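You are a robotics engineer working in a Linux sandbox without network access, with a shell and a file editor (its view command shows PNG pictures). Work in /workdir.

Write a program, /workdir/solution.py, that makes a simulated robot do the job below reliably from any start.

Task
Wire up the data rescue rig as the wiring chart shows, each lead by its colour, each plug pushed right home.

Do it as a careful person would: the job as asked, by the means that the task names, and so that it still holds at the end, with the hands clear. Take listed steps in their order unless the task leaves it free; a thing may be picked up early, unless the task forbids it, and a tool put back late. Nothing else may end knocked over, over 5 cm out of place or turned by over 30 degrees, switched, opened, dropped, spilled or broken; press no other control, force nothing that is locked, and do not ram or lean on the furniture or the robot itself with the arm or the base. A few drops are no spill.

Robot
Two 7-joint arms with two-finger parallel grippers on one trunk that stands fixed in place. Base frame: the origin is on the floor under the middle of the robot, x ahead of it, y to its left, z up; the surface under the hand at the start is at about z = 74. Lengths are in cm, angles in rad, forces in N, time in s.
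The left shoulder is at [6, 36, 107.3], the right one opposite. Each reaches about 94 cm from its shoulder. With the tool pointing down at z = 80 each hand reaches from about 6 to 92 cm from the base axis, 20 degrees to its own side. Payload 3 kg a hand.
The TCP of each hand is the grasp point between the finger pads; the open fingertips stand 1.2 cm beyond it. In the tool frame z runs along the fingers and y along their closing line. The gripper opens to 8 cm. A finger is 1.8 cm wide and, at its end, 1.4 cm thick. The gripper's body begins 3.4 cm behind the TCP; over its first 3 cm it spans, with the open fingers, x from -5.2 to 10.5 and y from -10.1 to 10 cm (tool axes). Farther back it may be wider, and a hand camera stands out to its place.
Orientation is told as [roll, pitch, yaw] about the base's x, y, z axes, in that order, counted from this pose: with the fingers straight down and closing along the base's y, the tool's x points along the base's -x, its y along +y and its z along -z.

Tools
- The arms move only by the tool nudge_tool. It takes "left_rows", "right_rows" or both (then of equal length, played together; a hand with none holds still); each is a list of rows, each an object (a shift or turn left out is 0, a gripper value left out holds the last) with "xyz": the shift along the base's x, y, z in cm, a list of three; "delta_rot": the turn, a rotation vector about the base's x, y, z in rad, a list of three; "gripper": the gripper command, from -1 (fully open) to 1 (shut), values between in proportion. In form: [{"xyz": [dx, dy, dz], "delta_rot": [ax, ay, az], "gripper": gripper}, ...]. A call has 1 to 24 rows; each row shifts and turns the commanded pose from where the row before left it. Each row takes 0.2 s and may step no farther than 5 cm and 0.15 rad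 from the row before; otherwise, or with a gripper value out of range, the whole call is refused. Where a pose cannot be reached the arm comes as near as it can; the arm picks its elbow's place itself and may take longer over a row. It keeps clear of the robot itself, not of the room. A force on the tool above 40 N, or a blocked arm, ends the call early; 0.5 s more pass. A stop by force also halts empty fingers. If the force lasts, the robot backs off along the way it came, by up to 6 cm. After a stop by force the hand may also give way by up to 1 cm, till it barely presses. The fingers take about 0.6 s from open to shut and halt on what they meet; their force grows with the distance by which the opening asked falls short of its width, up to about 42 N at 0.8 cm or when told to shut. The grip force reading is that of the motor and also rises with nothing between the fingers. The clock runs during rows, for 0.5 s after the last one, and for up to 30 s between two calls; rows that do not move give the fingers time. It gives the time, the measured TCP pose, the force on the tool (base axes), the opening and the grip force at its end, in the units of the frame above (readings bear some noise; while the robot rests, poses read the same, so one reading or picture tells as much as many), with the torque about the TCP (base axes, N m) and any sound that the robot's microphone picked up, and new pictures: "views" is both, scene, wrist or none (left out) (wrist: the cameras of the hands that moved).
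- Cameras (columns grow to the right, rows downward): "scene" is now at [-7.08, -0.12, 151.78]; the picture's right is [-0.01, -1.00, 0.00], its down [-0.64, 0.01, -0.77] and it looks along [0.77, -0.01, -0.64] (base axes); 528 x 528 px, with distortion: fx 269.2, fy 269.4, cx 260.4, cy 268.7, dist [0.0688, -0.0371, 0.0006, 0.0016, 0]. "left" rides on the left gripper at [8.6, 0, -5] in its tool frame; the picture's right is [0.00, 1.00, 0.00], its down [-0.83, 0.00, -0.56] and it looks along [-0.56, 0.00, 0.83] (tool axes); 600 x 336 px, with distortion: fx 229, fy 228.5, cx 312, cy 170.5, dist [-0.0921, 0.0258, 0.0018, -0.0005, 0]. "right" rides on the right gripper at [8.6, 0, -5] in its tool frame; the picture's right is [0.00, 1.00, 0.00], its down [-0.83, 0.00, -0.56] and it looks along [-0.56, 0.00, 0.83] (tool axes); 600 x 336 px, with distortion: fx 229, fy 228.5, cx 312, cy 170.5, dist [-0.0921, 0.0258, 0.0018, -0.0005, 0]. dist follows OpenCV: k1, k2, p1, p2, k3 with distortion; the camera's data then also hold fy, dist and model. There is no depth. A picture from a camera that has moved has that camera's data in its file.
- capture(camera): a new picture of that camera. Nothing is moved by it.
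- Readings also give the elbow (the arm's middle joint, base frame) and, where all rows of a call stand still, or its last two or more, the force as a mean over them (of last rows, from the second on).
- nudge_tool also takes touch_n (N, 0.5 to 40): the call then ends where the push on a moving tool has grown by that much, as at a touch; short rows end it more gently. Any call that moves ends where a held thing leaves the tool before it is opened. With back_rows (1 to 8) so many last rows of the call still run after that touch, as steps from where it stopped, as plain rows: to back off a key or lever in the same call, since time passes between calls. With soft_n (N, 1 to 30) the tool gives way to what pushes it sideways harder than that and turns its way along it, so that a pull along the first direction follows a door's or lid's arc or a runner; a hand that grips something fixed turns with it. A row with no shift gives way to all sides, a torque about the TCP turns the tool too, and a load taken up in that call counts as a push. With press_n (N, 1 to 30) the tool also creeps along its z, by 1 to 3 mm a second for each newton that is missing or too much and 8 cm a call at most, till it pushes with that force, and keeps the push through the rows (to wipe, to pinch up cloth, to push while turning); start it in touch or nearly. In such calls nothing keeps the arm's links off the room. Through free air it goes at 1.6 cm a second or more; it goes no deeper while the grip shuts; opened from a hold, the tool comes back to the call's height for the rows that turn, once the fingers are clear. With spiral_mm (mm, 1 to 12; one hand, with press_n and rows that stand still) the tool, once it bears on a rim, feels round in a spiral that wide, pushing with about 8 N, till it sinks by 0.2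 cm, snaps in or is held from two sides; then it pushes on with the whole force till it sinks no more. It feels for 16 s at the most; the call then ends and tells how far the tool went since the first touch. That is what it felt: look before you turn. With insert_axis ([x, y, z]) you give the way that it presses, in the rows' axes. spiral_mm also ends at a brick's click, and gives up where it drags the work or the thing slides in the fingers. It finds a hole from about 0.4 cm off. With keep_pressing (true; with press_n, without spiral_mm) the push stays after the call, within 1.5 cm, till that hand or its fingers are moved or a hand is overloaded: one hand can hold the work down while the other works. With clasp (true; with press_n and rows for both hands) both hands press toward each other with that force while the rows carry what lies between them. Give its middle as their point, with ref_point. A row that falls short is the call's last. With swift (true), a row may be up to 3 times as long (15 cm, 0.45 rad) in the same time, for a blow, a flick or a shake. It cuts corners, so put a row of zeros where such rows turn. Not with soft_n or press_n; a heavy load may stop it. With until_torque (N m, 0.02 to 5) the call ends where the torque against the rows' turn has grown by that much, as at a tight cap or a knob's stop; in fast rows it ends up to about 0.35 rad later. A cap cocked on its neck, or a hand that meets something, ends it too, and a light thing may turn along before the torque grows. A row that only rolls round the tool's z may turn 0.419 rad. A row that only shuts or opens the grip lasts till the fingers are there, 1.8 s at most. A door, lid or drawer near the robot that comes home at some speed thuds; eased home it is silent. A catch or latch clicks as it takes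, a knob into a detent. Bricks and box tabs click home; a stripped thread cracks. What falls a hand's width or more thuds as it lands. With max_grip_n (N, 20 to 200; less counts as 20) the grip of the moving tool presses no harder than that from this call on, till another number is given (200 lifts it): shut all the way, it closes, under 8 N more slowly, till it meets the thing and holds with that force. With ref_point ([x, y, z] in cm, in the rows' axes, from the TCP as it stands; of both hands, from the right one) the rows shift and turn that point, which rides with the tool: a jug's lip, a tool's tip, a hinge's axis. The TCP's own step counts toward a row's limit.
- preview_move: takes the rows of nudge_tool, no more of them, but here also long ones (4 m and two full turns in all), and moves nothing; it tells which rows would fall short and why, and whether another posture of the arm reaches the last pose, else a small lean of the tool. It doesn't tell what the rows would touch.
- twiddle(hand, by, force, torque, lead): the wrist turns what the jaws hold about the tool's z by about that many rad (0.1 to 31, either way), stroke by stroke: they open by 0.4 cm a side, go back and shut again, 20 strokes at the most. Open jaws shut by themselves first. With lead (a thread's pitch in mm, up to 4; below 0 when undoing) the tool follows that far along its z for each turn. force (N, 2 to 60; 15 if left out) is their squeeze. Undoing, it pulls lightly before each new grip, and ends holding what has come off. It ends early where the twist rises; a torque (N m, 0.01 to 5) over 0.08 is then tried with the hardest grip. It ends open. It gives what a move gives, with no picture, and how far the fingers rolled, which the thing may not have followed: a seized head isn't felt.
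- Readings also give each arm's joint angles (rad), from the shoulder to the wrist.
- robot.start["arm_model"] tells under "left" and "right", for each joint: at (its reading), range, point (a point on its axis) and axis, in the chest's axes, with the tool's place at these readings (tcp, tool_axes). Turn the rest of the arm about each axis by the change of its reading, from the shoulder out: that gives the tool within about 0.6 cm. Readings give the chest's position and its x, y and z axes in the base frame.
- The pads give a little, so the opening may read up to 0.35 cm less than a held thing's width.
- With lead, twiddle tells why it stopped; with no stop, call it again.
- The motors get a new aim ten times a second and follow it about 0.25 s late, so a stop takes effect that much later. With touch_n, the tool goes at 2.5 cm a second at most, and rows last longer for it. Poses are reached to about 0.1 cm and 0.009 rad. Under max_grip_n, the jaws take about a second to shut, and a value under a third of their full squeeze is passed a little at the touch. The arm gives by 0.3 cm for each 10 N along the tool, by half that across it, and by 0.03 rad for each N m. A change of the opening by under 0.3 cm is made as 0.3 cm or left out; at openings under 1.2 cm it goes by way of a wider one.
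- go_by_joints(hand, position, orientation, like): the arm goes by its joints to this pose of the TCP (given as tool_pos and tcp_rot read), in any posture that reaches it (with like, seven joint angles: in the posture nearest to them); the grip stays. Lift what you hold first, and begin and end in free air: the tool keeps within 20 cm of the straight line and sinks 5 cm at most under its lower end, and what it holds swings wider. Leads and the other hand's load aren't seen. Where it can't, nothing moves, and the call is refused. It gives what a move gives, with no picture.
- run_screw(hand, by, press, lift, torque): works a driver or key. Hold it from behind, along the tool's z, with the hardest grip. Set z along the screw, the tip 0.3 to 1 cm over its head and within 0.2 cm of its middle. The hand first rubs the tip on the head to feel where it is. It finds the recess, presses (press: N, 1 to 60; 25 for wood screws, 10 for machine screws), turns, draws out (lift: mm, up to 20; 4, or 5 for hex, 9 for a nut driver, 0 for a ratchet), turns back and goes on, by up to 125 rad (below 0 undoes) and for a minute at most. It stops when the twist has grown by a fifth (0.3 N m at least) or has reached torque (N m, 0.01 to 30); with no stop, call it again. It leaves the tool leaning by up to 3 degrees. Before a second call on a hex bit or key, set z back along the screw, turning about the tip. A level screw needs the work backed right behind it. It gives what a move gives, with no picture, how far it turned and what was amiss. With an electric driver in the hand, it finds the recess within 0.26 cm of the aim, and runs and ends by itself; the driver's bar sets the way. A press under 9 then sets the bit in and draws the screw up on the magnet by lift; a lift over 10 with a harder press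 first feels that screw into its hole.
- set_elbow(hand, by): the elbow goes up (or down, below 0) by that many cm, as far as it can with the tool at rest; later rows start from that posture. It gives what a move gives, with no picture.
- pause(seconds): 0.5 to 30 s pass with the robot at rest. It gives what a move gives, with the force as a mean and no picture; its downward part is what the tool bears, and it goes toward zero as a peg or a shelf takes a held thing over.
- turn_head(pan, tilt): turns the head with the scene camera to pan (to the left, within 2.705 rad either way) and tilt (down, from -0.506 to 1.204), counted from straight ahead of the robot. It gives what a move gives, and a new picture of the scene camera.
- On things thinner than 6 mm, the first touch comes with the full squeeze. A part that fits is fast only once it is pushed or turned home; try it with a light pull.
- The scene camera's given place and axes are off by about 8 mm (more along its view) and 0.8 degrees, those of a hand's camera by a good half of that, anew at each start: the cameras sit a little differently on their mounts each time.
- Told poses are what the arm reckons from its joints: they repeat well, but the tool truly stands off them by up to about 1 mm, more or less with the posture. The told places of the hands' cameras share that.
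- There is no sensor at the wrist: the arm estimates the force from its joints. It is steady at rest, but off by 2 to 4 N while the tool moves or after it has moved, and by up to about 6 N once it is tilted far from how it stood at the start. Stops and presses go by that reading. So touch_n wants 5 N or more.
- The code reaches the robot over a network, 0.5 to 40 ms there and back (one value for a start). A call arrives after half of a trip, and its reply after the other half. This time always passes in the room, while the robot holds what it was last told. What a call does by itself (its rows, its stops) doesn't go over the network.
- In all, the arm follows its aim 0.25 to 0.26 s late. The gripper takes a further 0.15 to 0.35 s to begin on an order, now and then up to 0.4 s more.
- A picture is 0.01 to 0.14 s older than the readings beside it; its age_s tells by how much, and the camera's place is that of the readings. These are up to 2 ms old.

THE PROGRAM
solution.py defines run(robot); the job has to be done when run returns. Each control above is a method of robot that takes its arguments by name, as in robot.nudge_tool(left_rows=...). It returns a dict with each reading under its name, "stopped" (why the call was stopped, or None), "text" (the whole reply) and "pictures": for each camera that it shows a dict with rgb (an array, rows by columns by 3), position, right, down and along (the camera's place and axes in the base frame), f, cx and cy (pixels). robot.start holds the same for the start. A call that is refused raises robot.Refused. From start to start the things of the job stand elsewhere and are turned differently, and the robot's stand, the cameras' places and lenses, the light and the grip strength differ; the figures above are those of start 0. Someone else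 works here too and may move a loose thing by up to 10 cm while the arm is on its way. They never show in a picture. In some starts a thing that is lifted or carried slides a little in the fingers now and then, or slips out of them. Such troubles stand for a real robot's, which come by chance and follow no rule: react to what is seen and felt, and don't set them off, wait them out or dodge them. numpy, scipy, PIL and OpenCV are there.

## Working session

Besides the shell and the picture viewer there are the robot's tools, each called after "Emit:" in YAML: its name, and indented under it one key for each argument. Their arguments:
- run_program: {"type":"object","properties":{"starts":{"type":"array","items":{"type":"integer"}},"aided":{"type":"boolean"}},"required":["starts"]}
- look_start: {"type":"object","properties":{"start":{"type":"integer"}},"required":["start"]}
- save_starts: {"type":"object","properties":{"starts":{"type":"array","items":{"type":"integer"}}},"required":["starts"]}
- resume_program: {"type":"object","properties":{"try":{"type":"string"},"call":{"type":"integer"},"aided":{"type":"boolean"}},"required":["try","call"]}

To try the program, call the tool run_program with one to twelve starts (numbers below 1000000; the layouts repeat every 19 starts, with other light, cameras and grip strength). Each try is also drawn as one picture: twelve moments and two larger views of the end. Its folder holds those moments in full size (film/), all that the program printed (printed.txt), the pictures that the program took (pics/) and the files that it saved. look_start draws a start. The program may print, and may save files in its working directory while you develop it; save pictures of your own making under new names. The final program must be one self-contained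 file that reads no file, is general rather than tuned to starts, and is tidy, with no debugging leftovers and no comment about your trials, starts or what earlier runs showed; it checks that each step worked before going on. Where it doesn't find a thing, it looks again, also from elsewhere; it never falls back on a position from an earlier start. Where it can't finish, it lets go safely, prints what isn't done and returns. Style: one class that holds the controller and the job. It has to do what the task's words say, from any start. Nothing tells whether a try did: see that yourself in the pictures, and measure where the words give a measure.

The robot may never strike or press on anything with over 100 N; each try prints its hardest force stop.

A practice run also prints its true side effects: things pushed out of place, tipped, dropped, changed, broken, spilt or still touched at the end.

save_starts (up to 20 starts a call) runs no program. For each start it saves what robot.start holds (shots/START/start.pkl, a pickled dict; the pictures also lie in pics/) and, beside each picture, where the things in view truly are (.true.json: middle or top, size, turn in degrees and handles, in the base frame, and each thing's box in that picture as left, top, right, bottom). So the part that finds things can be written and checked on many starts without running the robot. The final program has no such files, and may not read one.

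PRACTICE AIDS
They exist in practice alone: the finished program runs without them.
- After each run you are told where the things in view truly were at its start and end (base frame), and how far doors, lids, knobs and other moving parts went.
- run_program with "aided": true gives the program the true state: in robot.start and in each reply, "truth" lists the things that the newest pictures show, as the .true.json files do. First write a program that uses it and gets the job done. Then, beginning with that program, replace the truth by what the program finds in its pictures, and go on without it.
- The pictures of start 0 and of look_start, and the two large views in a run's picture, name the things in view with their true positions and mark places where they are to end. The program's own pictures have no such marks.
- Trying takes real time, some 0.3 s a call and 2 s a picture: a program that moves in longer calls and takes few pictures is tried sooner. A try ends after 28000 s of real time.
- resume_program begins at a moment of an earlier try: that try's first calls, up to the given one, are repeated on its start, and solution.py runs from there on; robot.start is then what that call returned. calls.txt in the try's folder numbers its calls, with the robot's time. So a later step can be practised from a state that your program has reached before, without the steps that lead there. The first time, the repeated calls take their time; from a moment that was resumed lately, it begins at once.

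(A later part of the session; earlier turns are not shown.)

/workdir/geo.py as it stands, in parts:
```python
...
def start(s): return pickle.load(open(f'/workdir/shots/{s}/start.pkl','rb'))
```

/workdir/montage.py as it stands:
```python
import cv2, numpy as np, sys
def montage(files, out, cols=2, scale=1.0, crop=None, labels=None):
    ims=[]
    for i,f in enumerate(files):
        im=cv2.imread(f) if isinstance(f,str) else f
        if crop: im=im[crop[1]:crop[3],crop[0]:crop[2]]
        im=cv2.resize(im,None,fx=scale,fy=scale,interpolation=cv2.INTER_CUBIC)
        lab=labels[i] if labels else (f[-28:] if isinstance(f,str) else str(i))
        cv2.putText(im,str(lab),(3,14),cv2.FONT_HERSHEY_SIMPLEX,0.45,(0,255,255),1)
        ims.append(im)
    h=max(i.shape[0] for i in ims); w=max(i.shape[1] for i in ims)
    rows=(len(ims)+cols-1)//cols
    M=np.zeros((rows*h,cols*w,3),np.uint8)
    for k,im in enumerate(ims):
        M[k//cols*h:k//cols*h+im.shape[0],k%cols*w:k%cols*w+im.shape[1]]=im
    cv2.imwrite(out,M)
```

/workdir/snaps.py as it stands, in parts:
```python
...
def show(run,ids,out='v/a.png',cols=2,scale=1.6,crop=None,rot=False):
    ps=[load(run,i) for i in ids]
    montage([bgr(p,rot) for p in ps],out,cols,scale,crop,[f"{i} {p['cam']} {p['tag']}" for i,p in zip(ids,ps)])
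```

```bash
cd /workdir; ls; cat base_x.py; cat geo.py; cat snaps.py
```

```text
ba0.pkl
ba0.py
base_x.py
body.py
geo.py
montage.py
pics
pr.sh
rect.py
runs
shots
snaps.py
solution.py
start0
t1.py
t2.py
v
import numpy as np, pickle, time
from scipy.spatial.transform import Rotation as Rot
R0=np.diag([-1.,1,-1])
def ori(yaw=0,tilt=0,roll=0):
    return Rot.from_euler('xyz',[np.radians(roll),-np.radians(tilt),np.radians(yaw)]).as_matrix()@R0
def g_of(w): return 1-w/4
class X:
    def __init__(s,robot):
        s.r=robot; s.last=robot.start; s.n=0; s.log=[]; s.cmd={h:s.pose(h) for h in('left','right')}; s.quiet=False
    def pose(s,h):
        return np.array(s.last[h+'_tool_pos']),Rot.from_euler('xyz',s.last[h+'_tcp_rot']).as_matrix()@R0
    def rows(s,h,p,R,step=4.0,g=None):
        p0,Ra=s.cmd[h]; d=np.array(p)-p0; w=Rot.from_matrix(R@Ra.T).as_rotvec()
        n=int(max(1,np.ceil(np.linalg.norm(d)/step),np.ceil(np.linalg.norm(w)/0.14)))
        rows=[{'xyz':(d/n).tolist(),'delta_rot':(w/n).tolist()} for _ in range(n)]
        if g is not None: rows[0]['gripper']=g
        return rows
    def call(s,**k):
        s.last=s.r.nudge_tool(**k); L=s.last
        for h in ('left','right'):
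            if h+'_rows' in k:
                p,R=s.cmd[h]
                for r in k[h+'_rows']:
                    p=p+np.array(r.get('xyz',[0,0,0])); R=Rot.from_rotvec(r.get('delta_rot',[0,0,0])).as_matrix()@R
                s.cmd[h]=(p,R)
                if L['stopped'] or 'press_n' in k or 'soft_n' in k: s.cmd[h]=s.pose(h)
                if not s.quiet or L['stopped']: print(L['time'],h,L[h+'_tool_pos'],'lag',np.round(p-L[h+'_tool_pos'],2),L[h+'_tcp_rot'],'F',L[h+'_wrist_force'],'T',L[h+'_torque'],L[h+'_grip_width'],L[h+'_grasp_force'],L['stopped'])
        ex=[l for l in L['text'].split('\n') if not l.startswith(('time','left_','right_','chest','head pan','left joints','right joints'))]
        if ex: print('   >>',ex,{k:v for k,v in L.items() if not k.startswith(('time','left','right','chest','head','text','pictures','stopped','truth'))})
        return L
    def go(s,h,p,R,step=4.0,g=None,still=0,**k):
        rows=s.rows(h,p,R,step,g)+[{}]*still
        for i in range(0,len(rows),24):
            s.call(**{h+'_rows':rows[i:i+24]},**k)
            if s.last['stopped']: break
        return s.last
    def grip(s,h,g,**k): return s.call(**{h+'_rows':[{'gripper':g}]},**k)
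    def snap(s,c,tag=''):
        r=s.r.capture(camera=c); p=r['pictures'][c]
        d=dict(p); d['cam']=c; d['tag']=tag; d['read']={k:v for k,v in s.last.items() if k not in('pictures','arm_model')}
        pickle.dump(d,open(f'snap{s.n:03d}.pkl','wb')); print('snap',s.n,c,tag); s.n+=1
        return d
    def truth(s,name=None):
        r=s.r.capture(camera='scene'); out=[]
        for t in r.get('truth',[]):
            if 'plug' in t['name'] and (name is None or name in t['name']):
                print('   TRUE',t['name'],t['centre'],(t['yaw']+270)%360-180,t['tilt'],t['foot_top_z']); out.append(t)
        return out
import numpy as np, cv2, pickle, json
def K(p): return np.array([[p['f'],0,p['cx']],[0,p.get('fy',p['f']),p['cy']],[0,0,1.]])
def Rm(p): return np.array([p['right'],p['down'],p['along']],float)
def ray(p,uv):
    uv=np.asarray(uv,float).reshape(-1,1,2)
    n=cv2.undistortPointsIter(uv,K(p),np.array(p['dist'],float),None,None,(3,50,1e-9)).reshape(-1,2)
    return np.c_[n,np.ones(len(n))]@Rm(p)
def onz(p,uv,z):
    r=ray(p,uv); o=np.array(p['position']); return o+r*((z-o[2])/r[:,2])[:,None]
def onx(p,uv,x):
    r=ray(p,uv); o=np.array(p['position']); return o+r*((x-o[0])/r[:,0])[:,None]
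def proj(p,P):
    P=np.asarray(P,float).reshape(-1,3); c=(P-np.array(p['position']))@Rm(p).T
    x,y=c[:,0]/c[:,2],c[:,1]/c[:,2]; k1,k2,p1,p2,k3=p['dist']; r2=x*x+y*y; s=1+k1*r2+k2*r2*r2+k3*r2**3
    return np.c_[(x*s+2*p1*x*y+p2*(r2+2*x*x))*p['f']+p['cx'],(y*s+p1*(r2+2*y*y)+2*p2*x*y)*p.get('fy',p['f'])+p['cy']]
def start(s): return pickle.load(open(f'/workdir/shots/{s}/start.pkl','rb'))
import pickle,glob,cv2,numpy as np
from montage import montage
def load(run,i): return pickle.load(open(glob.glob(f'/workdir/runs/{run}/**/snap{i:03d}.pkl',recursive=True)[0],'rb'))
def bgr(p,rot=False):
    im=np.ascontiguousarray(p['rgb'][:,:,::-1])
    return np.ascontiguousarray(im[::-1,::-1]) if rot else im
def show(run,ids,out='v/a.png',cols=2,scale=1.6,crop=None,rot=False):
    ps=[load(run,i) for i in ids]
    montage([bgr(p,rot) for p in ps],out,cols,scale,crop,[f"{i} {p['cam']} {p['tag']}" for i,p in zip(ids,ps)])
```

```bash
cd /workdir; cat ba0.py; cat t2.py; cat rect.py; cat pr.sh; cat body.py
```

```text
from rect import *
from scipy.optimize import least_squares
from scipy.spatial.transform import Rotation as Rot
np.set_printoptions(precision=3,suppress=True,linewidth=160)
RES=0.02
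SH={'r':(0.64,0.64),'u':(1.38,0.6),'l':(1.32,0.92)}
def sd(kind,gx,gy):
    w,h=SH[kind]
    if kind=='r': return np.hypot(gx,gy)-w/2
    return np.maximum(abs(gx)-w/2,abs(gy)-h/2)
def templ(kind,blur):
    w,h=SH[kind]; nx=int((w/2+0.35)/RES); ny=int((h/2+0.35)/RES)
    gx,gy=np.meshgrid(np.arange(-nx,nx+1)*RES,np.arange(-ny,ny+1)*RES); d=sd(kind,gx,gy)
    a=np.clip(0.5-d/RES,0,1); b=np.clip(0.5-(d-0.08)/RES,0,1)-a
    B=[cv2.GaussianBlur(t,(0,0),blur/RES) for t in (a,b)]
    Q,_=np.linalg.qr(np.stack([np.ones(a.size),gx.ravel(),gy.ravel()]+[t.ravel() for t in B],1))
    return [Q[:,k].reshape(a.shape).astype(np.float32) for k in range(5)]
def detect(p,P,kind,rad=0.8):
    c=(P-p['position'])@Rm(p).T
    if c[2]<3: return None
    uv=proj(p,P)[0]
    if not(15<uv[0]<585 and 12<uv[1]<324): return None
    T=templ(kind,0.8*c[2]/229); h,w=T[0].shape; n=int(rad/RES)
    o=P+np.array([0,(w//2+n)*RES,(h//2+n)*RES])
    im=rectify(p,o,[0,-1,0],[0,0,-1],w+2*n,h+2*n,RES).astype(np.float32).mean(2); im-=im.mean()
    C=[cv2.matchTemplate(im,t,cv2.TM_CCORR)**2 for t in T]
    tot=cv2.matchTemplate(im*im,np.ones_like(T[0]),cv2.TM_CCORR)-C[0]-C[1]-C[2]
    S=(C[3]+C[4])/(tot+1e-3*h*w)
    j,i=np.unravel_index(S.argmax(),S.shape)
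    if not(0<i<2*n and 0<j<2*n): return None
    E=C[3]+C[4]
    di=0.5*(S[j,i-1]-S[j,i+1])/(S[j,i-1]-2*S[j,i]+S[j,i+1]); dj=0.5*(S[j-1,i]-S[j+1,i])/(S[j-1,i]-2*S[j,i]+S[j+1,i])
    Q=P+np.array([0,-(i+di-n)*RES,-(j+dj-n)*RES])
    return proj(p,Q)[0],S[j,i]
def fix(p,d):
    q=dict(p); R=Rm(p); R2=Rot.from_rotvec(d[3:]).as_matrix().T@R
    q['position']=np.array(p['position'])+d[:3]@R; q['right'],q['down'],q['along']=R2
    return q
if __name__=='__main__':
    S=np.array([[64,y,77] for y in (30.6,22.7,12.9,6.3,-2.3,-7.2,-12.1,-17,-25.8,-31)],float); kinds='rrruruullu'
    ps=[load('003_start0',i) for i in range(26)]+[load('002_start0',i) for i in range(6)]
    D={'left':np.zeros(6),'right':np.zeros(6)}
    for it in range(3):
        obs=[]
        for k,p in enumerate(ps):
            q=fix(p,D[p['cam']])
            for j in range(10):
                r=detect(q,S[j],kinds[j],0.9 if it==0 else 0.4)
                if r and r[1]>0.75: obs.append((k,j,r[0],r[1]))
        def res(x):
            d={'left':x[:6],'right':x[6:12]}; s=x[12:].reshape(-1,3)
            Q=[fix(p,d[p['cam']]) for p in ps]
            return np.concatenate([proj(Q[k],s[j])[0]-uv for k,j,uv,_ in obs])
        o=least_squares(res,np.r_[D['left'],D['right'],S.ravel()],loss='soft_l1',f_scale=0.5)
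        D={'left':o.x[:6],'right':o.x[6:12]}; S=o.x[12:].reshape(-1,3); r=o.fun.reshape(-1,2)
        print(len(obs),'rms',r.std(0),np.median(abs(r),0)); print(D); 
    print(S); print(np.diff(S[:,1]))
    for k in range(len(ps)):
        print(k,ps[k]['cam'],ps[k]['tag'],' '.join('%d:(%.1f %.1f|%.2f)'%(j,*r[n],s) for n,(kk,j,_,s) in enumerate(obs) if kk==k))
    pickle.dump((D,S),open('ba0.pkl','wb'))
from ba0 import *
import time
BOX=[(19.0,33.8,7.0,(95,102,115)),(3.0,15.8,6.2,(38,36,36)),(-19.8,-0.2,6.2,(185,180,165)),(-33.8,-23.0,7.8,(30,55,115))]
def model():
    P=[];C=[]
    for y0,y1,h,c in BOX:
        for y in np.arange(y0+0.6,y1,1.5):
            for z in (0.7,h/2,h-0.7): P.append((0,y,z));C.append(np.array(c)*0.8)
            for x in (0.8,7.5): P.append((x,y,h));C.append(np.array(c)*1.1)
            for x in (-0.8,-2): P.append((x,y,0));C.append((120,100,85))
    return np.array(P,float),np.array(C,float)
P,C=model()
def score(pics,poses):
    tot=np.zeros(len(poses))
    c,s=np.cos(poses[:,2:3]),np.sin(poses[:,2:3])
    W=np.stack([poses[:,:1]+c*P[:,0]-s*P[:,1],poses[:,1:2]+s*P[:,0]+c*P[:,1],74+P[:,2]+0*c],-1)
    for p in pics:
        uv=proj(p,W.reshape(-1,3)).reshape(len(poses),-1,2); im=p['lg']
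        ok=(uv[...,0]>0)&(uv[...,0]<im.shape[1]-1)&(uv[...,1]>0)&(uv[...,1]<im.shape[0]-1)
        v=im[np.clip(uv[...,1]+.5,0,im.shape[0]-1).astype(int),np.clip(uv[...,0]+.5,0,im.shape[1]-1).astype(int)]
        e=v-np.log(C+10); w=ok[...,None]
        e=e-(e*w).sum(1,keepdims=True)/(w.sum(1,keepdims=True)+1e-9)
        lum=e.mean(2); ch=e-lum[...,None]
        tot+=(ok*(np.exp(-lum**2/0.12-(ch**2).sum(2)/0.03)-0.2)).sum(1)
    return tot
for s in range(19):
    t=time.time()
    d=start(s); pics=[d['pictures'][c] for c in('left','right')]
    for p in pics: p['lg']=np.log(cv2.GaussianBlur(p['rgb'],(0,0),1.5).astype(np.float32)+10)
    G=np.stack(np.meshgrid(np.arange(54,78,1.5),np.arange(-24,24,2),np.radians(np.arange(-12,13,3))),-1).reshape(-1,3)
    sc=score(pics,G); b=G[sc.argmax()]
    for k in (0.5,0.2):
        G=b+np.stack(np.meshgrid(*[np.arange(-4,5)*k*q for q in (1,1,0.02)]),-1).reshape(-1,3); sc=score(pics,G); b=G[sc.argmax()]
    things={}
    for c in ('scene','left','right'):
        for th in json.load(open(f'shots/{s}/pics/000_{c}.true.json'))['things']: things[(th['name'],round(th['centre'][1]))]=th
    R=np.array([[np.cos(b[2]),np.sin(b[2])],[-np.sin(b[2]),np.cos(b[2])]])
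    print(s,b[:2].round(1),np.degrees(b[2]).round(1),round(sc.max()),'|',' '.join('%s(%.0f,%.0f,%d)'%(n[0],*(R@(np.array(th['centre'][:2])-b[:2]))*[-1,1],(th['yaw']+270)%360-180) for (n,_),th in things.items() if 'plug' in n), [ (R@(np.array(th['centre'][:2])-b[:2])).round(1).tolist() for (n,_),th in things.items() if 'pen' in n])
from geo import *
from snaps import *
def rectify(p,origin,ex,ey,nx,ny,res):
    gx,gy=np.meshgrid(np.arange(nx)*res,np.arange(ny)*res)
    P=np.array(origin)+gx[...,None]*np.array(ex)+gy[...,None]*np.array(ey)
    uv=proj(p,P.reshape(-1,3)).reshape(ny,nx,2).astype(np.float32)
    return cv2.remap(bgr(p),uv[...,0],uv[...,1],cv2.INTER_CUBIC)
def grid(im,res,step=1.0,x0=0,y0=0,sx=1,sy=1):
    im=im.copy()
    for k in range(int(im.shape[1]*res/step)+1):
        u=int(round(k*step/res)); im[:,min(u,im.shape[1]-1)]=im[:,min(u,im.shape[1]-1)]*0.6+np.array([0,100,100]); cv2.putText(im,'%g'%(x0+sx*k*step),(u+1,10),0,0.35,(0,255,255))
    for k in range(int(im.shape[0]*res/step)+1):
        u=int(round(k*step/res)); im[min(u,im.shape[0]-1)]=im[min(u,im.shape[0]-1)]*0.6+np.array([0,100,100]); cv2.putText(im,'%g'%(y0+sy*k*step),(1,u+10),0,0.35,(0,255,255))
    return im
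sed -e 's/ T \[[^]]*\]//' -e 's/None$//' -e 's/lag \[[^]]*\] //' runs/$1/printed.txt | grep -v '^snap' | cut -c1-${2:-170}
def run(robot):
    x=X(robot)
    x.call(left_rows=x.rows('left',[40,45,100],ori()),right_rows=None) if 0 else x.go('left',[40,45,100],ori())
    # A: press and slide, red right plug
    h='right'; O=ori(0,20)
    x.go(h,[59.1+0.44,-7.3,80],O,g=1); x.snap(h,'A above')
    x.go(h,[59.54,-7.3,77.0],O,step=1.5,still=1)
    for z in (76.7,76.6,76.5,76.4): x.go(h,[59.54,-7.3,z],O,still=2)
    x.snap(h,'A press')
    x.go(h,[57.5,-7.3,76.4],O,step=1); x.snap(h,'A 2')
    x.go(h,[51,-7.3,76.4],O,step=1); x.snap(h,'A 8')
    x.go(h,[51,-7.3,82],O,step=2); x.snap(h,'A up')
    x.go(h,[40,-45,100],ori()); x.truth()
    # B: end to end pinch on blue left plug, then green right plug, red left
    for h,c,hz,L in (('left',(57.6,36.7),0.6,4.6),('left',(53.5,18.8),0.5,4.6),('right',(55.8,-38.7),0.65,5.0)):
        x.go(h,[c[0]+0.2,c[1],82],O,g=g_of(L+0.8)); 
        x.go(h,[c[0]+0.2,c[1],75.9],O,step=1.5,still=2); x.snap(h,'B down')
        x.grip(h,1,max_grip_n=20); x.snap(h,'B shut')
        x.go(h,[c[0]+0.2,c[1],79],O,step=1.5); x.snap(h,'B lift')
        s=1 if h=='left' else -1
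        x.go(h,[c[0]-5,c[1],79],ori(-40*s,20),step=1.5); 
        x.go(h,[c[0]-5,c[1],76],ori(-40*s,20),step=1.5); x.snap(h,'B put')
        x.grip(h,g_of(6)); x.go(h,[c[0]-5,c[1],83],ori(-40*s,20)); x.snap(h,'B up')
        x.go(h,[40,45*s,100],ori()); x.truth()
```

```bash
cd /workdir; python t2.py; cat shots/0/pics/000_scene.true.json | head -c 3500; python -c "
from geo import *
d=start(0)
print(d['arm_model']); print(d.keys())"
```

```text
0 [63.8  0.2] -0.2 188 | r(6,36,92) r(5,-8,-88) y(17,33,92) y(15,-18,-88) b(10,19,89) b(11,-25,-91) g(9,5,91) g(8,-39,-89) [[-4.1, 49.5]]
1 [69.   0.2] -0.2 163 | r(10,26,79) r(9,-17,-99) y(13,35,83) y(18,-16,-97) b(4,27,90) b(4,-17,-90) g(8,13,52) g(14,-29,-98) [[-4.3, 49.5]]
2 [63.7 10. ] 0.7 122 | r(11,37,81) r(18,-6,-99) y(11,23,86) y(15,-28,-94) b(6,20,91) b(6,-24,-89) g(7,7,87) g(10,-37,-93) []
3 [63.7 -0.8] -0.9 127 | r(7,36,83) r(12,-5,-130) y(17,20,88) y(17,-31,-92) b(12,26,63) b(11,-17,-93) g(6,19,90) g(5,-25,-90) [[-4.6, 50.4]]
4 [64.  5.] 0.8 143 | r(8,20,75) r(21,-22,-107) y(14,28,92) y(13,-23,-88) b(3,7,91) b(3,-37,-89) g(9,10,87) g(11,-34,-93) [[-3.4, 49.8]]
5 [63.5 -5.2] 0.6 160 | r(16,38,85) r(20,-6,-95) y(5,39,92) y(4,-12,-88) b(10,20,99) b(3,-23,-81) g(6,9,81) g(13,-34,-98) [[-3.1, 49.9]]
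6 [64.   0.3] -0.8 187 | r(21,26,94) r(18,-18,-86) y(7,38,92) y(3,-13,-83) b(2,21,76) b(10,-22,-97) g(4,9,86) g(6,-35,-94) [[-4.8, 49.3]]
7 [64.3 -5.4] -0.2 132 | r(18,29,89) r(19,-15,-91) y(10,37,97) y(4,-14,-83) b(12,11,79) b(20,-33,-101) g(10,13,98) g(9,-31,-93) [[-4.6, 50.1]]
8 [63.5 -0.2] -0.2 131 | r(20,39,92) r(18,-5,-88) y(14,34,90) y(14,-18,-90) b(9,18,97) b(1,-25,-84) g(4,7,102) g(3,-35,-63) [[-3.8, 49.9]]
9 [63.7 -9.4] -0.2 125 | r(6,36,75) r(17,-6,-90) y(17,33,87) y(20,-18,-93) b(26,12,156) b(17,-26,-103) g(3,15,85) g(7,-29,-95) [[-4.0, 49.1]]
10 [64.  0.] 0.3 138 | r(12,39,80) r(20,-4,-100) y(13,21,95) y(9,-30,-87) b(8,20,90) b(12,-23,-98) g(6,9,107) g(17,-32,-107) [[-3.8, 49.7]]
11 [68.3 -0.3] 0.2 181 | r(20,21,92) r(20,-23,-89) y(16,34,90) y(16,-17,-90) b(5,19,84) b(10,-25,-96) g(5,7,92) g(3,-37,-88) [[-3.2, 50.0]]
12 [64.9  9.8] 0.2 138 | r(9,39,88) r(18,-3,-114) y(16,35,103) y(5,-15,-86) b(8,22,102) b(11,-21,-94) g(5,16,87) g(15,-26,-87) []
13 [ 68.8 -10. ] -0.2 175 | r(8,30,78) r(17,-13,-102) y(3,38,88) y(4,-13,-92) b(11,8,84) b(14,-36,-93) g(8,19,92) g(6,-26,-88) [[-4.1, 49.7]]
14 [64.2  0.2] 0.6 137 | r(18,37,96) r(14,-7,-81) y(13,21,90) y(13,-30,-89) b(7,20,87) b(10,-24,-93) g(6,8,93) g(4,-36,-87) [[-3.8, 49.5]]
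15 [63.2 -0.4] 0.6 130 | r(18,35,91) r(18,-9,-89) y(14,17,87) y(5,-31,-102) b(6,23,87) b(9,-21,-89) g(6,1,96) g(-2,-43,-77) [[-2.8, 50.1]]
16 [63.8 10. ] 0.5 147 | r(18,38,97) r(13,-6,-82) y(7,32,80) y(16,-18,-100) b(4,22,90) b(4,-22,-90) g(1,12,75) g(11,-31,-100) []
17 [64.2  0. ] 0.6 128 | r(17,35,89) r(19,-9,-91) y(3,40,78) y(14,-10,-102) b(10,20,79) b(19,-23,-101) g(3,17,89) g(4,-28,-91) [[-3.8, 49.7]]
18 [64.  5.] -0.9 121 | r(9,33,98) r(21,-4,-152) y(3,29,91) y(2,-22,-82) b(9,20,75) b(20,-22,-105) g(10,11,101) g(2,-33,-89) [[-4.9, 49.6]]
{"time_s": 0.0, "things": [{"name": "red lead", "centre": [58.3, 14.7, 74.3], "corners": [[57.6, 34.5, 74.6], [59.0, -5.2, 74.6], [59.0, -5.2, 74.6], [57.6, 34.5, 74.6]], "top_z": 74.6, "box": [164, 310, 271, 316]}, {"name": "red plug", "centre": [57.6, 36.7, 74.6], "size": [1.2, 1.2, 4.6], "yaw": 2.0, "tilt": 90, "foot_top_z": [74.0, 75.2], "box": [151, 313, 164, 317]}, {"name": "red plug", "centre": [59.1, -7.3, 74.6], "size": [1.2, 1.2, 4.6], "yaw": -178.0, "tilt": 90, "foot_top_z": [74.0, 75.2], "box": [271, 308, 284, 312]}, {"name": "yellow lead", "centre": [47.4, 7.7, 74.3], "corners": [[46.6, 31.1, 74.6], [48.2, -15.7, 74.6], [48.2, -15.7, 74.6], [46.6, 31.1, 74.6]], "top_z": 74.6, "box": [165, 334, 304, 342]}, {"name": "yellow plug", "centre": [46.6, 33.2, 74.6], "size": [1.2, 1.2, 4.6], "yaw": 2.0, "tilt": 90, "foot_top_z": [74.0, 75.2], "box": [152, 338, 166, 344]}, {"name": "yellow plug", "centre": [48.3, -17.8, 74.6], "size": [1.2, 1.2, 4.6], "yaw": -178.0, "tilt": 90, "foot_top_z": [74.0, 75.2], "box": [303, 332, 317, 336]}, {"name": "blue lead", "centre": [53.2, -3.2, 74.2], "corners": [[53.5, 16.7, 74.5], [53.0, -23.1, 74.5], [53.0, -23.1, 74.5], [53.5, 16.7, 74.5]], "top_z": 74.5, "box": [212, 322, 323, 325]}, {"name":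 "blue plug", "centre": [53.5, 18.8, 74.5], "size": [1.7, 1.0, 4.6], "yaw": -1.0, "tilt": 90, "foot_top_z": [74.0, 75.0], "box": [199, 321, 212, 326]}, {"name": "blue plug", "centre": [53.0, -25.2, 74.5], "size": [1.7, 1.0, 4.6], "yaw": 179.0, "tilt": 90, "foot_top_z": [74.0, 75.0], "box": [323, 320, 337, 325]}, {"name": "green lead", "centre": [55.4, -16.5, 74.3], "corners": [[55.1, 3.4, 74.6], [55.8, -36.4, 74.6], [55.8, -36.4, 74.6], [55.1, 3.4, 74.6]], "top_z": 74.6, "box": [249, 316, 359, 321]}, {"name": "green plug", "centre": [55.1, 5.7, 74.6], "size": [1.5, 1.3, 5.0], "yaw": 1.0, "tilt": 90, "foot_top_z": [74.0, 75.3], "box": [235, 316, 249, 322]}, {"name": "green plug", "centre": [55.8, -38.7, 74.6], "size": [1.5, 1.3, 5.0], "yaw": -179.0, "tilt": 90, "foot_top_z": [74.0, 75.3], "box": [358, 314, 373, 319]}, {"name": "cleaning pen", "centre": [59.9, 49.7, 80.3], "size": [1.3, 1.3, 11.8], "yaw": -90.0, "tilt": 0, "foot_top_z": [74.4, 86.2], "box": [110, 287, 124, 311]}, {"name": "screen cleaner", "centre": [53.3, 49.7, 79.6], "size": [3.4, 3.4, 10.4], "yaw": -90.0, "tilt": 0, "foot_top_z": [74.4, 84.8], "box": [102, 304, 121, 328]}, {"name": "swab tube", "centre": [56.6, 56.3, 79.7], "size": [2.3, 2.3, 10.6], "yaw": -90.0, "tilt": 0, "foot_top_z": [74.4, 85.0], "box": [85, 296, 104, 319]}, {"name": "soft brush", "centre": [50.0, 56.3, 79.9], "size": [2.1, 2.1, 11.0], "yaw": -90.0, "tilt": 0, "foot_top_z": [74.4, 85.4], "box": [75, 311, 94, 334]}]}{'left': {'at': [0.07505, -0.04416, 0.12671, 2.2965, 0.00681, 0.89082, 0.19775], 'range': [[-2.86234, 2.86234], [-1.72788, 1.72788], [-2.86234, 2.86234], [0.10472, 3.03687], [-2.86234, 2.86234], [-0.57596, 3.12414], [-3.64774, 2.07694]], 'point': [[6.0, 36.0, 0.0], [6.0, 36.0, 0.0], [4.61, 36.1, 31.57], [12.68, 34.45, 31.93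], [47.01, 27.54, 14.14], [47.01, 27.54, 14.14], [55.62, 25.82, 3.42]], 'axis': [[0.0, 0.0, -1.0], [0.075, 0.9972, 0.0], [0.0441, -0.0033, -0.999], [0.2002, 0.9797, 0.0056], [-0.7614, 0.152, 0.6302], [0.196, 0.9806, 0.0003], [0.0017, -0.0007, 1.0]], 'slides': [False, False, False, False, False, False, False], 'tcp': [55.6, 25.83, -6.58], 'tool_axes': [[-1.0, -0.0004, 0.0017], [-0.0004, 1.0, 0.0007], [-0.0017, 0.0007, -1.0]]}, 'right': {'at': [0.23597, -0.21345, 0.11188, 2.39965, 0.0295, 0.95522, 0.32673], 'range': [[-2.86234, 2.86234], [-1.72788, 1.72788], [-2.86234, 2.86234], [0.10472, 3.03687], [-2.86234, 2.86234], [-0.57596, 3.12414], [-3.64774, 2.07694]], 'point': [[6.0, -36.0, 0.0], [6.0, -36.0, 0.0], [-0.51, -37.56, 30.88], [7.07, -34.8, 32.62], [41.16, -22.92, 17.15], [41.16, -22.92, 17.15], [49.48, -20.08, 6.44]], 'axis': [[0.0, 0.0, 1.0], [-0.2338, 0.9723, 0.0], [-0.2059, -0.0495, 0.9773], [-0.3384, 0.9407, -0.0236], [0.7723, 0.2633, -0.5782], [-0.3224, 0.9466, 0.0005], [-0.001, 0.0002, -1.0]], 'slides': [False, False, False, False, False, False, False], 'tcp': [49.47, -20.08, -3.56], 'tool_axes': [[-1.0, -0.0015, 0.001], [-0.0015, 1.0, 0.0002], [-0.001, 0.0002, -1.0]]}}
dict_keys(['stopped', 'text', 'time', 'left_tool_pos', 'left_tcp_rot', 'left_wrist_force', 'left_torque', 'left_grip_width', 'left_grasp_force', 'left_joint angles', 'left_elbow', 'right_tool_pos', 'right_tcp_rot', 'right_wrist_force', 'right_torque', 'right_grip_width', 'right_grasp_force', 'right_joint angles', 'right_elbow', 'chest position', 'chest axes', 'head pan, tilt', 'pictures', 'arm_model'])
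```

View /workdir/start0/pics/000_scene.png

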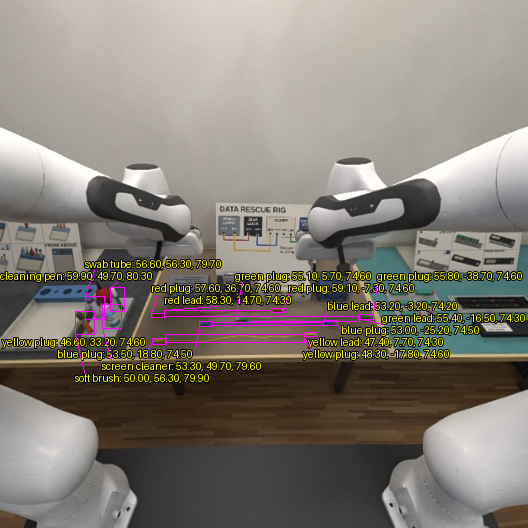

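```bash
cd /workdir; ls runs/*; cat montage.py; python -c "
from snaps import *
from montage import montage
import cv2
ims=[]
for s in (1,3,8,9,15,18):
    for c in ('left','right'):
        ims.append(cv2.imread(f'shots/{s}/pics/000_{c}.png')[::-1,::-1].copy())
montage(ims,'v/a.png',2,1.0,None,[str(s) for s in (1,1,3,3,8,8,9,9,15,15,18,18)])
show('005_start0',[18],'v/b.png',1,2.0)
"
```

```text
runs/002_start0:
calls.txt
film
film.png
pics
printed.txt
snap000.pkl
snap001.pkl
snap002.pkl
snap003.pkl
snap004.pkl
snap005.pkl
snap006.pkl
snap007.pkl
snap008.pkl
snap009.pkl
snap010.pkl
snap011.pkl
snap012.pkl
snap013.pkl
snap014.pkl
snap015.pkl
solution.py

runs/003_start0:
calls.txt
film
film.png
pics
printed.txt
snap000.pkl
snap001.pkl
snap002.pkl
snap003.pkl
snap004.pkl
snap005.pkl
snap006.pkl
snap007.pkl
snap008.pkl
snap009.pkl
snap010.pkl
snap011.pkl
snap012.pkl
snap013.pkl
snap014.pkl
snap015.pkl
snap016.pkl
snap017.pkl
snap018.pkl
snap019.pkl
snap020.pkl
snap021.pkl
snap022.pkl
snap023.pkl
snap024.pkl
snap025.pkl
snap026.pkl
snap027.pkl
snap028.pkl
snap029.pkl
snap030.pkl
snap031.pkl
solution.py

runs/004_start0:
calls.txt
film
film.png
pics
printed.txt
snap000.pkl
snap001.pkl
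snap002.pkl
snap003.pkl
snap004.pkl
snap005.pkl
snap006.pkl
snap007.pkl
snap008.pkl
snap009.pkl
snap010.pkl
snap011.pkl
snap012.pkl
snap013.pkl
snap014.pkl
solution.py

runs/005_start0:
calls.txt
film
film.png
pics
printed.txt
snap000.pkl
snap001.pkl
snap002.pkl
snap003.pkl
snap004.pkl
snap005.pkl
snap006.pkl
snap007.pkl
snap008.pkl
snap009.pkl
snap010.pkl
snap011.pkl
snap012.pkl
snap013.pkl
snap014.pkl
snap015.pkl
snap016.pkl
snap017.pkl
snap018.pkl
snap019.pkl
solution.py

runs/006_start0:
calls.txt
film
film.png
pics
printed.txt
snap000.pkl
snap001.pkl
snap002.pkl
snap003.pkl
snap004.pkl
snap005.pkl
snap006.pkl
snap007.pkl
snap008.pkl
snap009.pkl
snap010.pkl
snap011.pkl
snap012.pkl
snap013.pkl
snap014.pkl
snap015.pkl
snap016.pkl
snap017.pkl
snap018.pkl
snap019.pkl
solution.py
import cv2, numpy as np, sys
def montage(files, out, cols=2, scale=1.0, crop=None, labels=None):
    ims=[]
    for i,f in enumerate(files):
        im=cv2.imread(f) if isinstance(f,str) else f
        if crop: im=im[crop[1]:crop[3],crop[0]:crop[2]]
        im=cv2.resize(im,None,fx=scale,fy=scale,interpolation=cv2.INTER_CUBIC)
        lab=labels[i] if labels else (f[-28:] if isinstance(f,str) else str(i))
        cv2.putText(im,str(lab),(3,14),cv2.FONT_HERSHEY_SIMPLEX,0.45,(0,255,255),1)
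        ims.append(im)
    h=max(i.shape[0] for i in ims); w=max(i.shape[1] for i in ims)
    rows=(len(ims)+cols-1)//cols
    M=np.zeros((rows*h,cols*w,3),np.uint8)
    for k,im in enumerate(ims):
        M[k//cols*h:k//cols*h+im.shape[0],k%cols*w:k%cols*w+im.shape[1]]=im
    cv2.imwrite(out,M)
```

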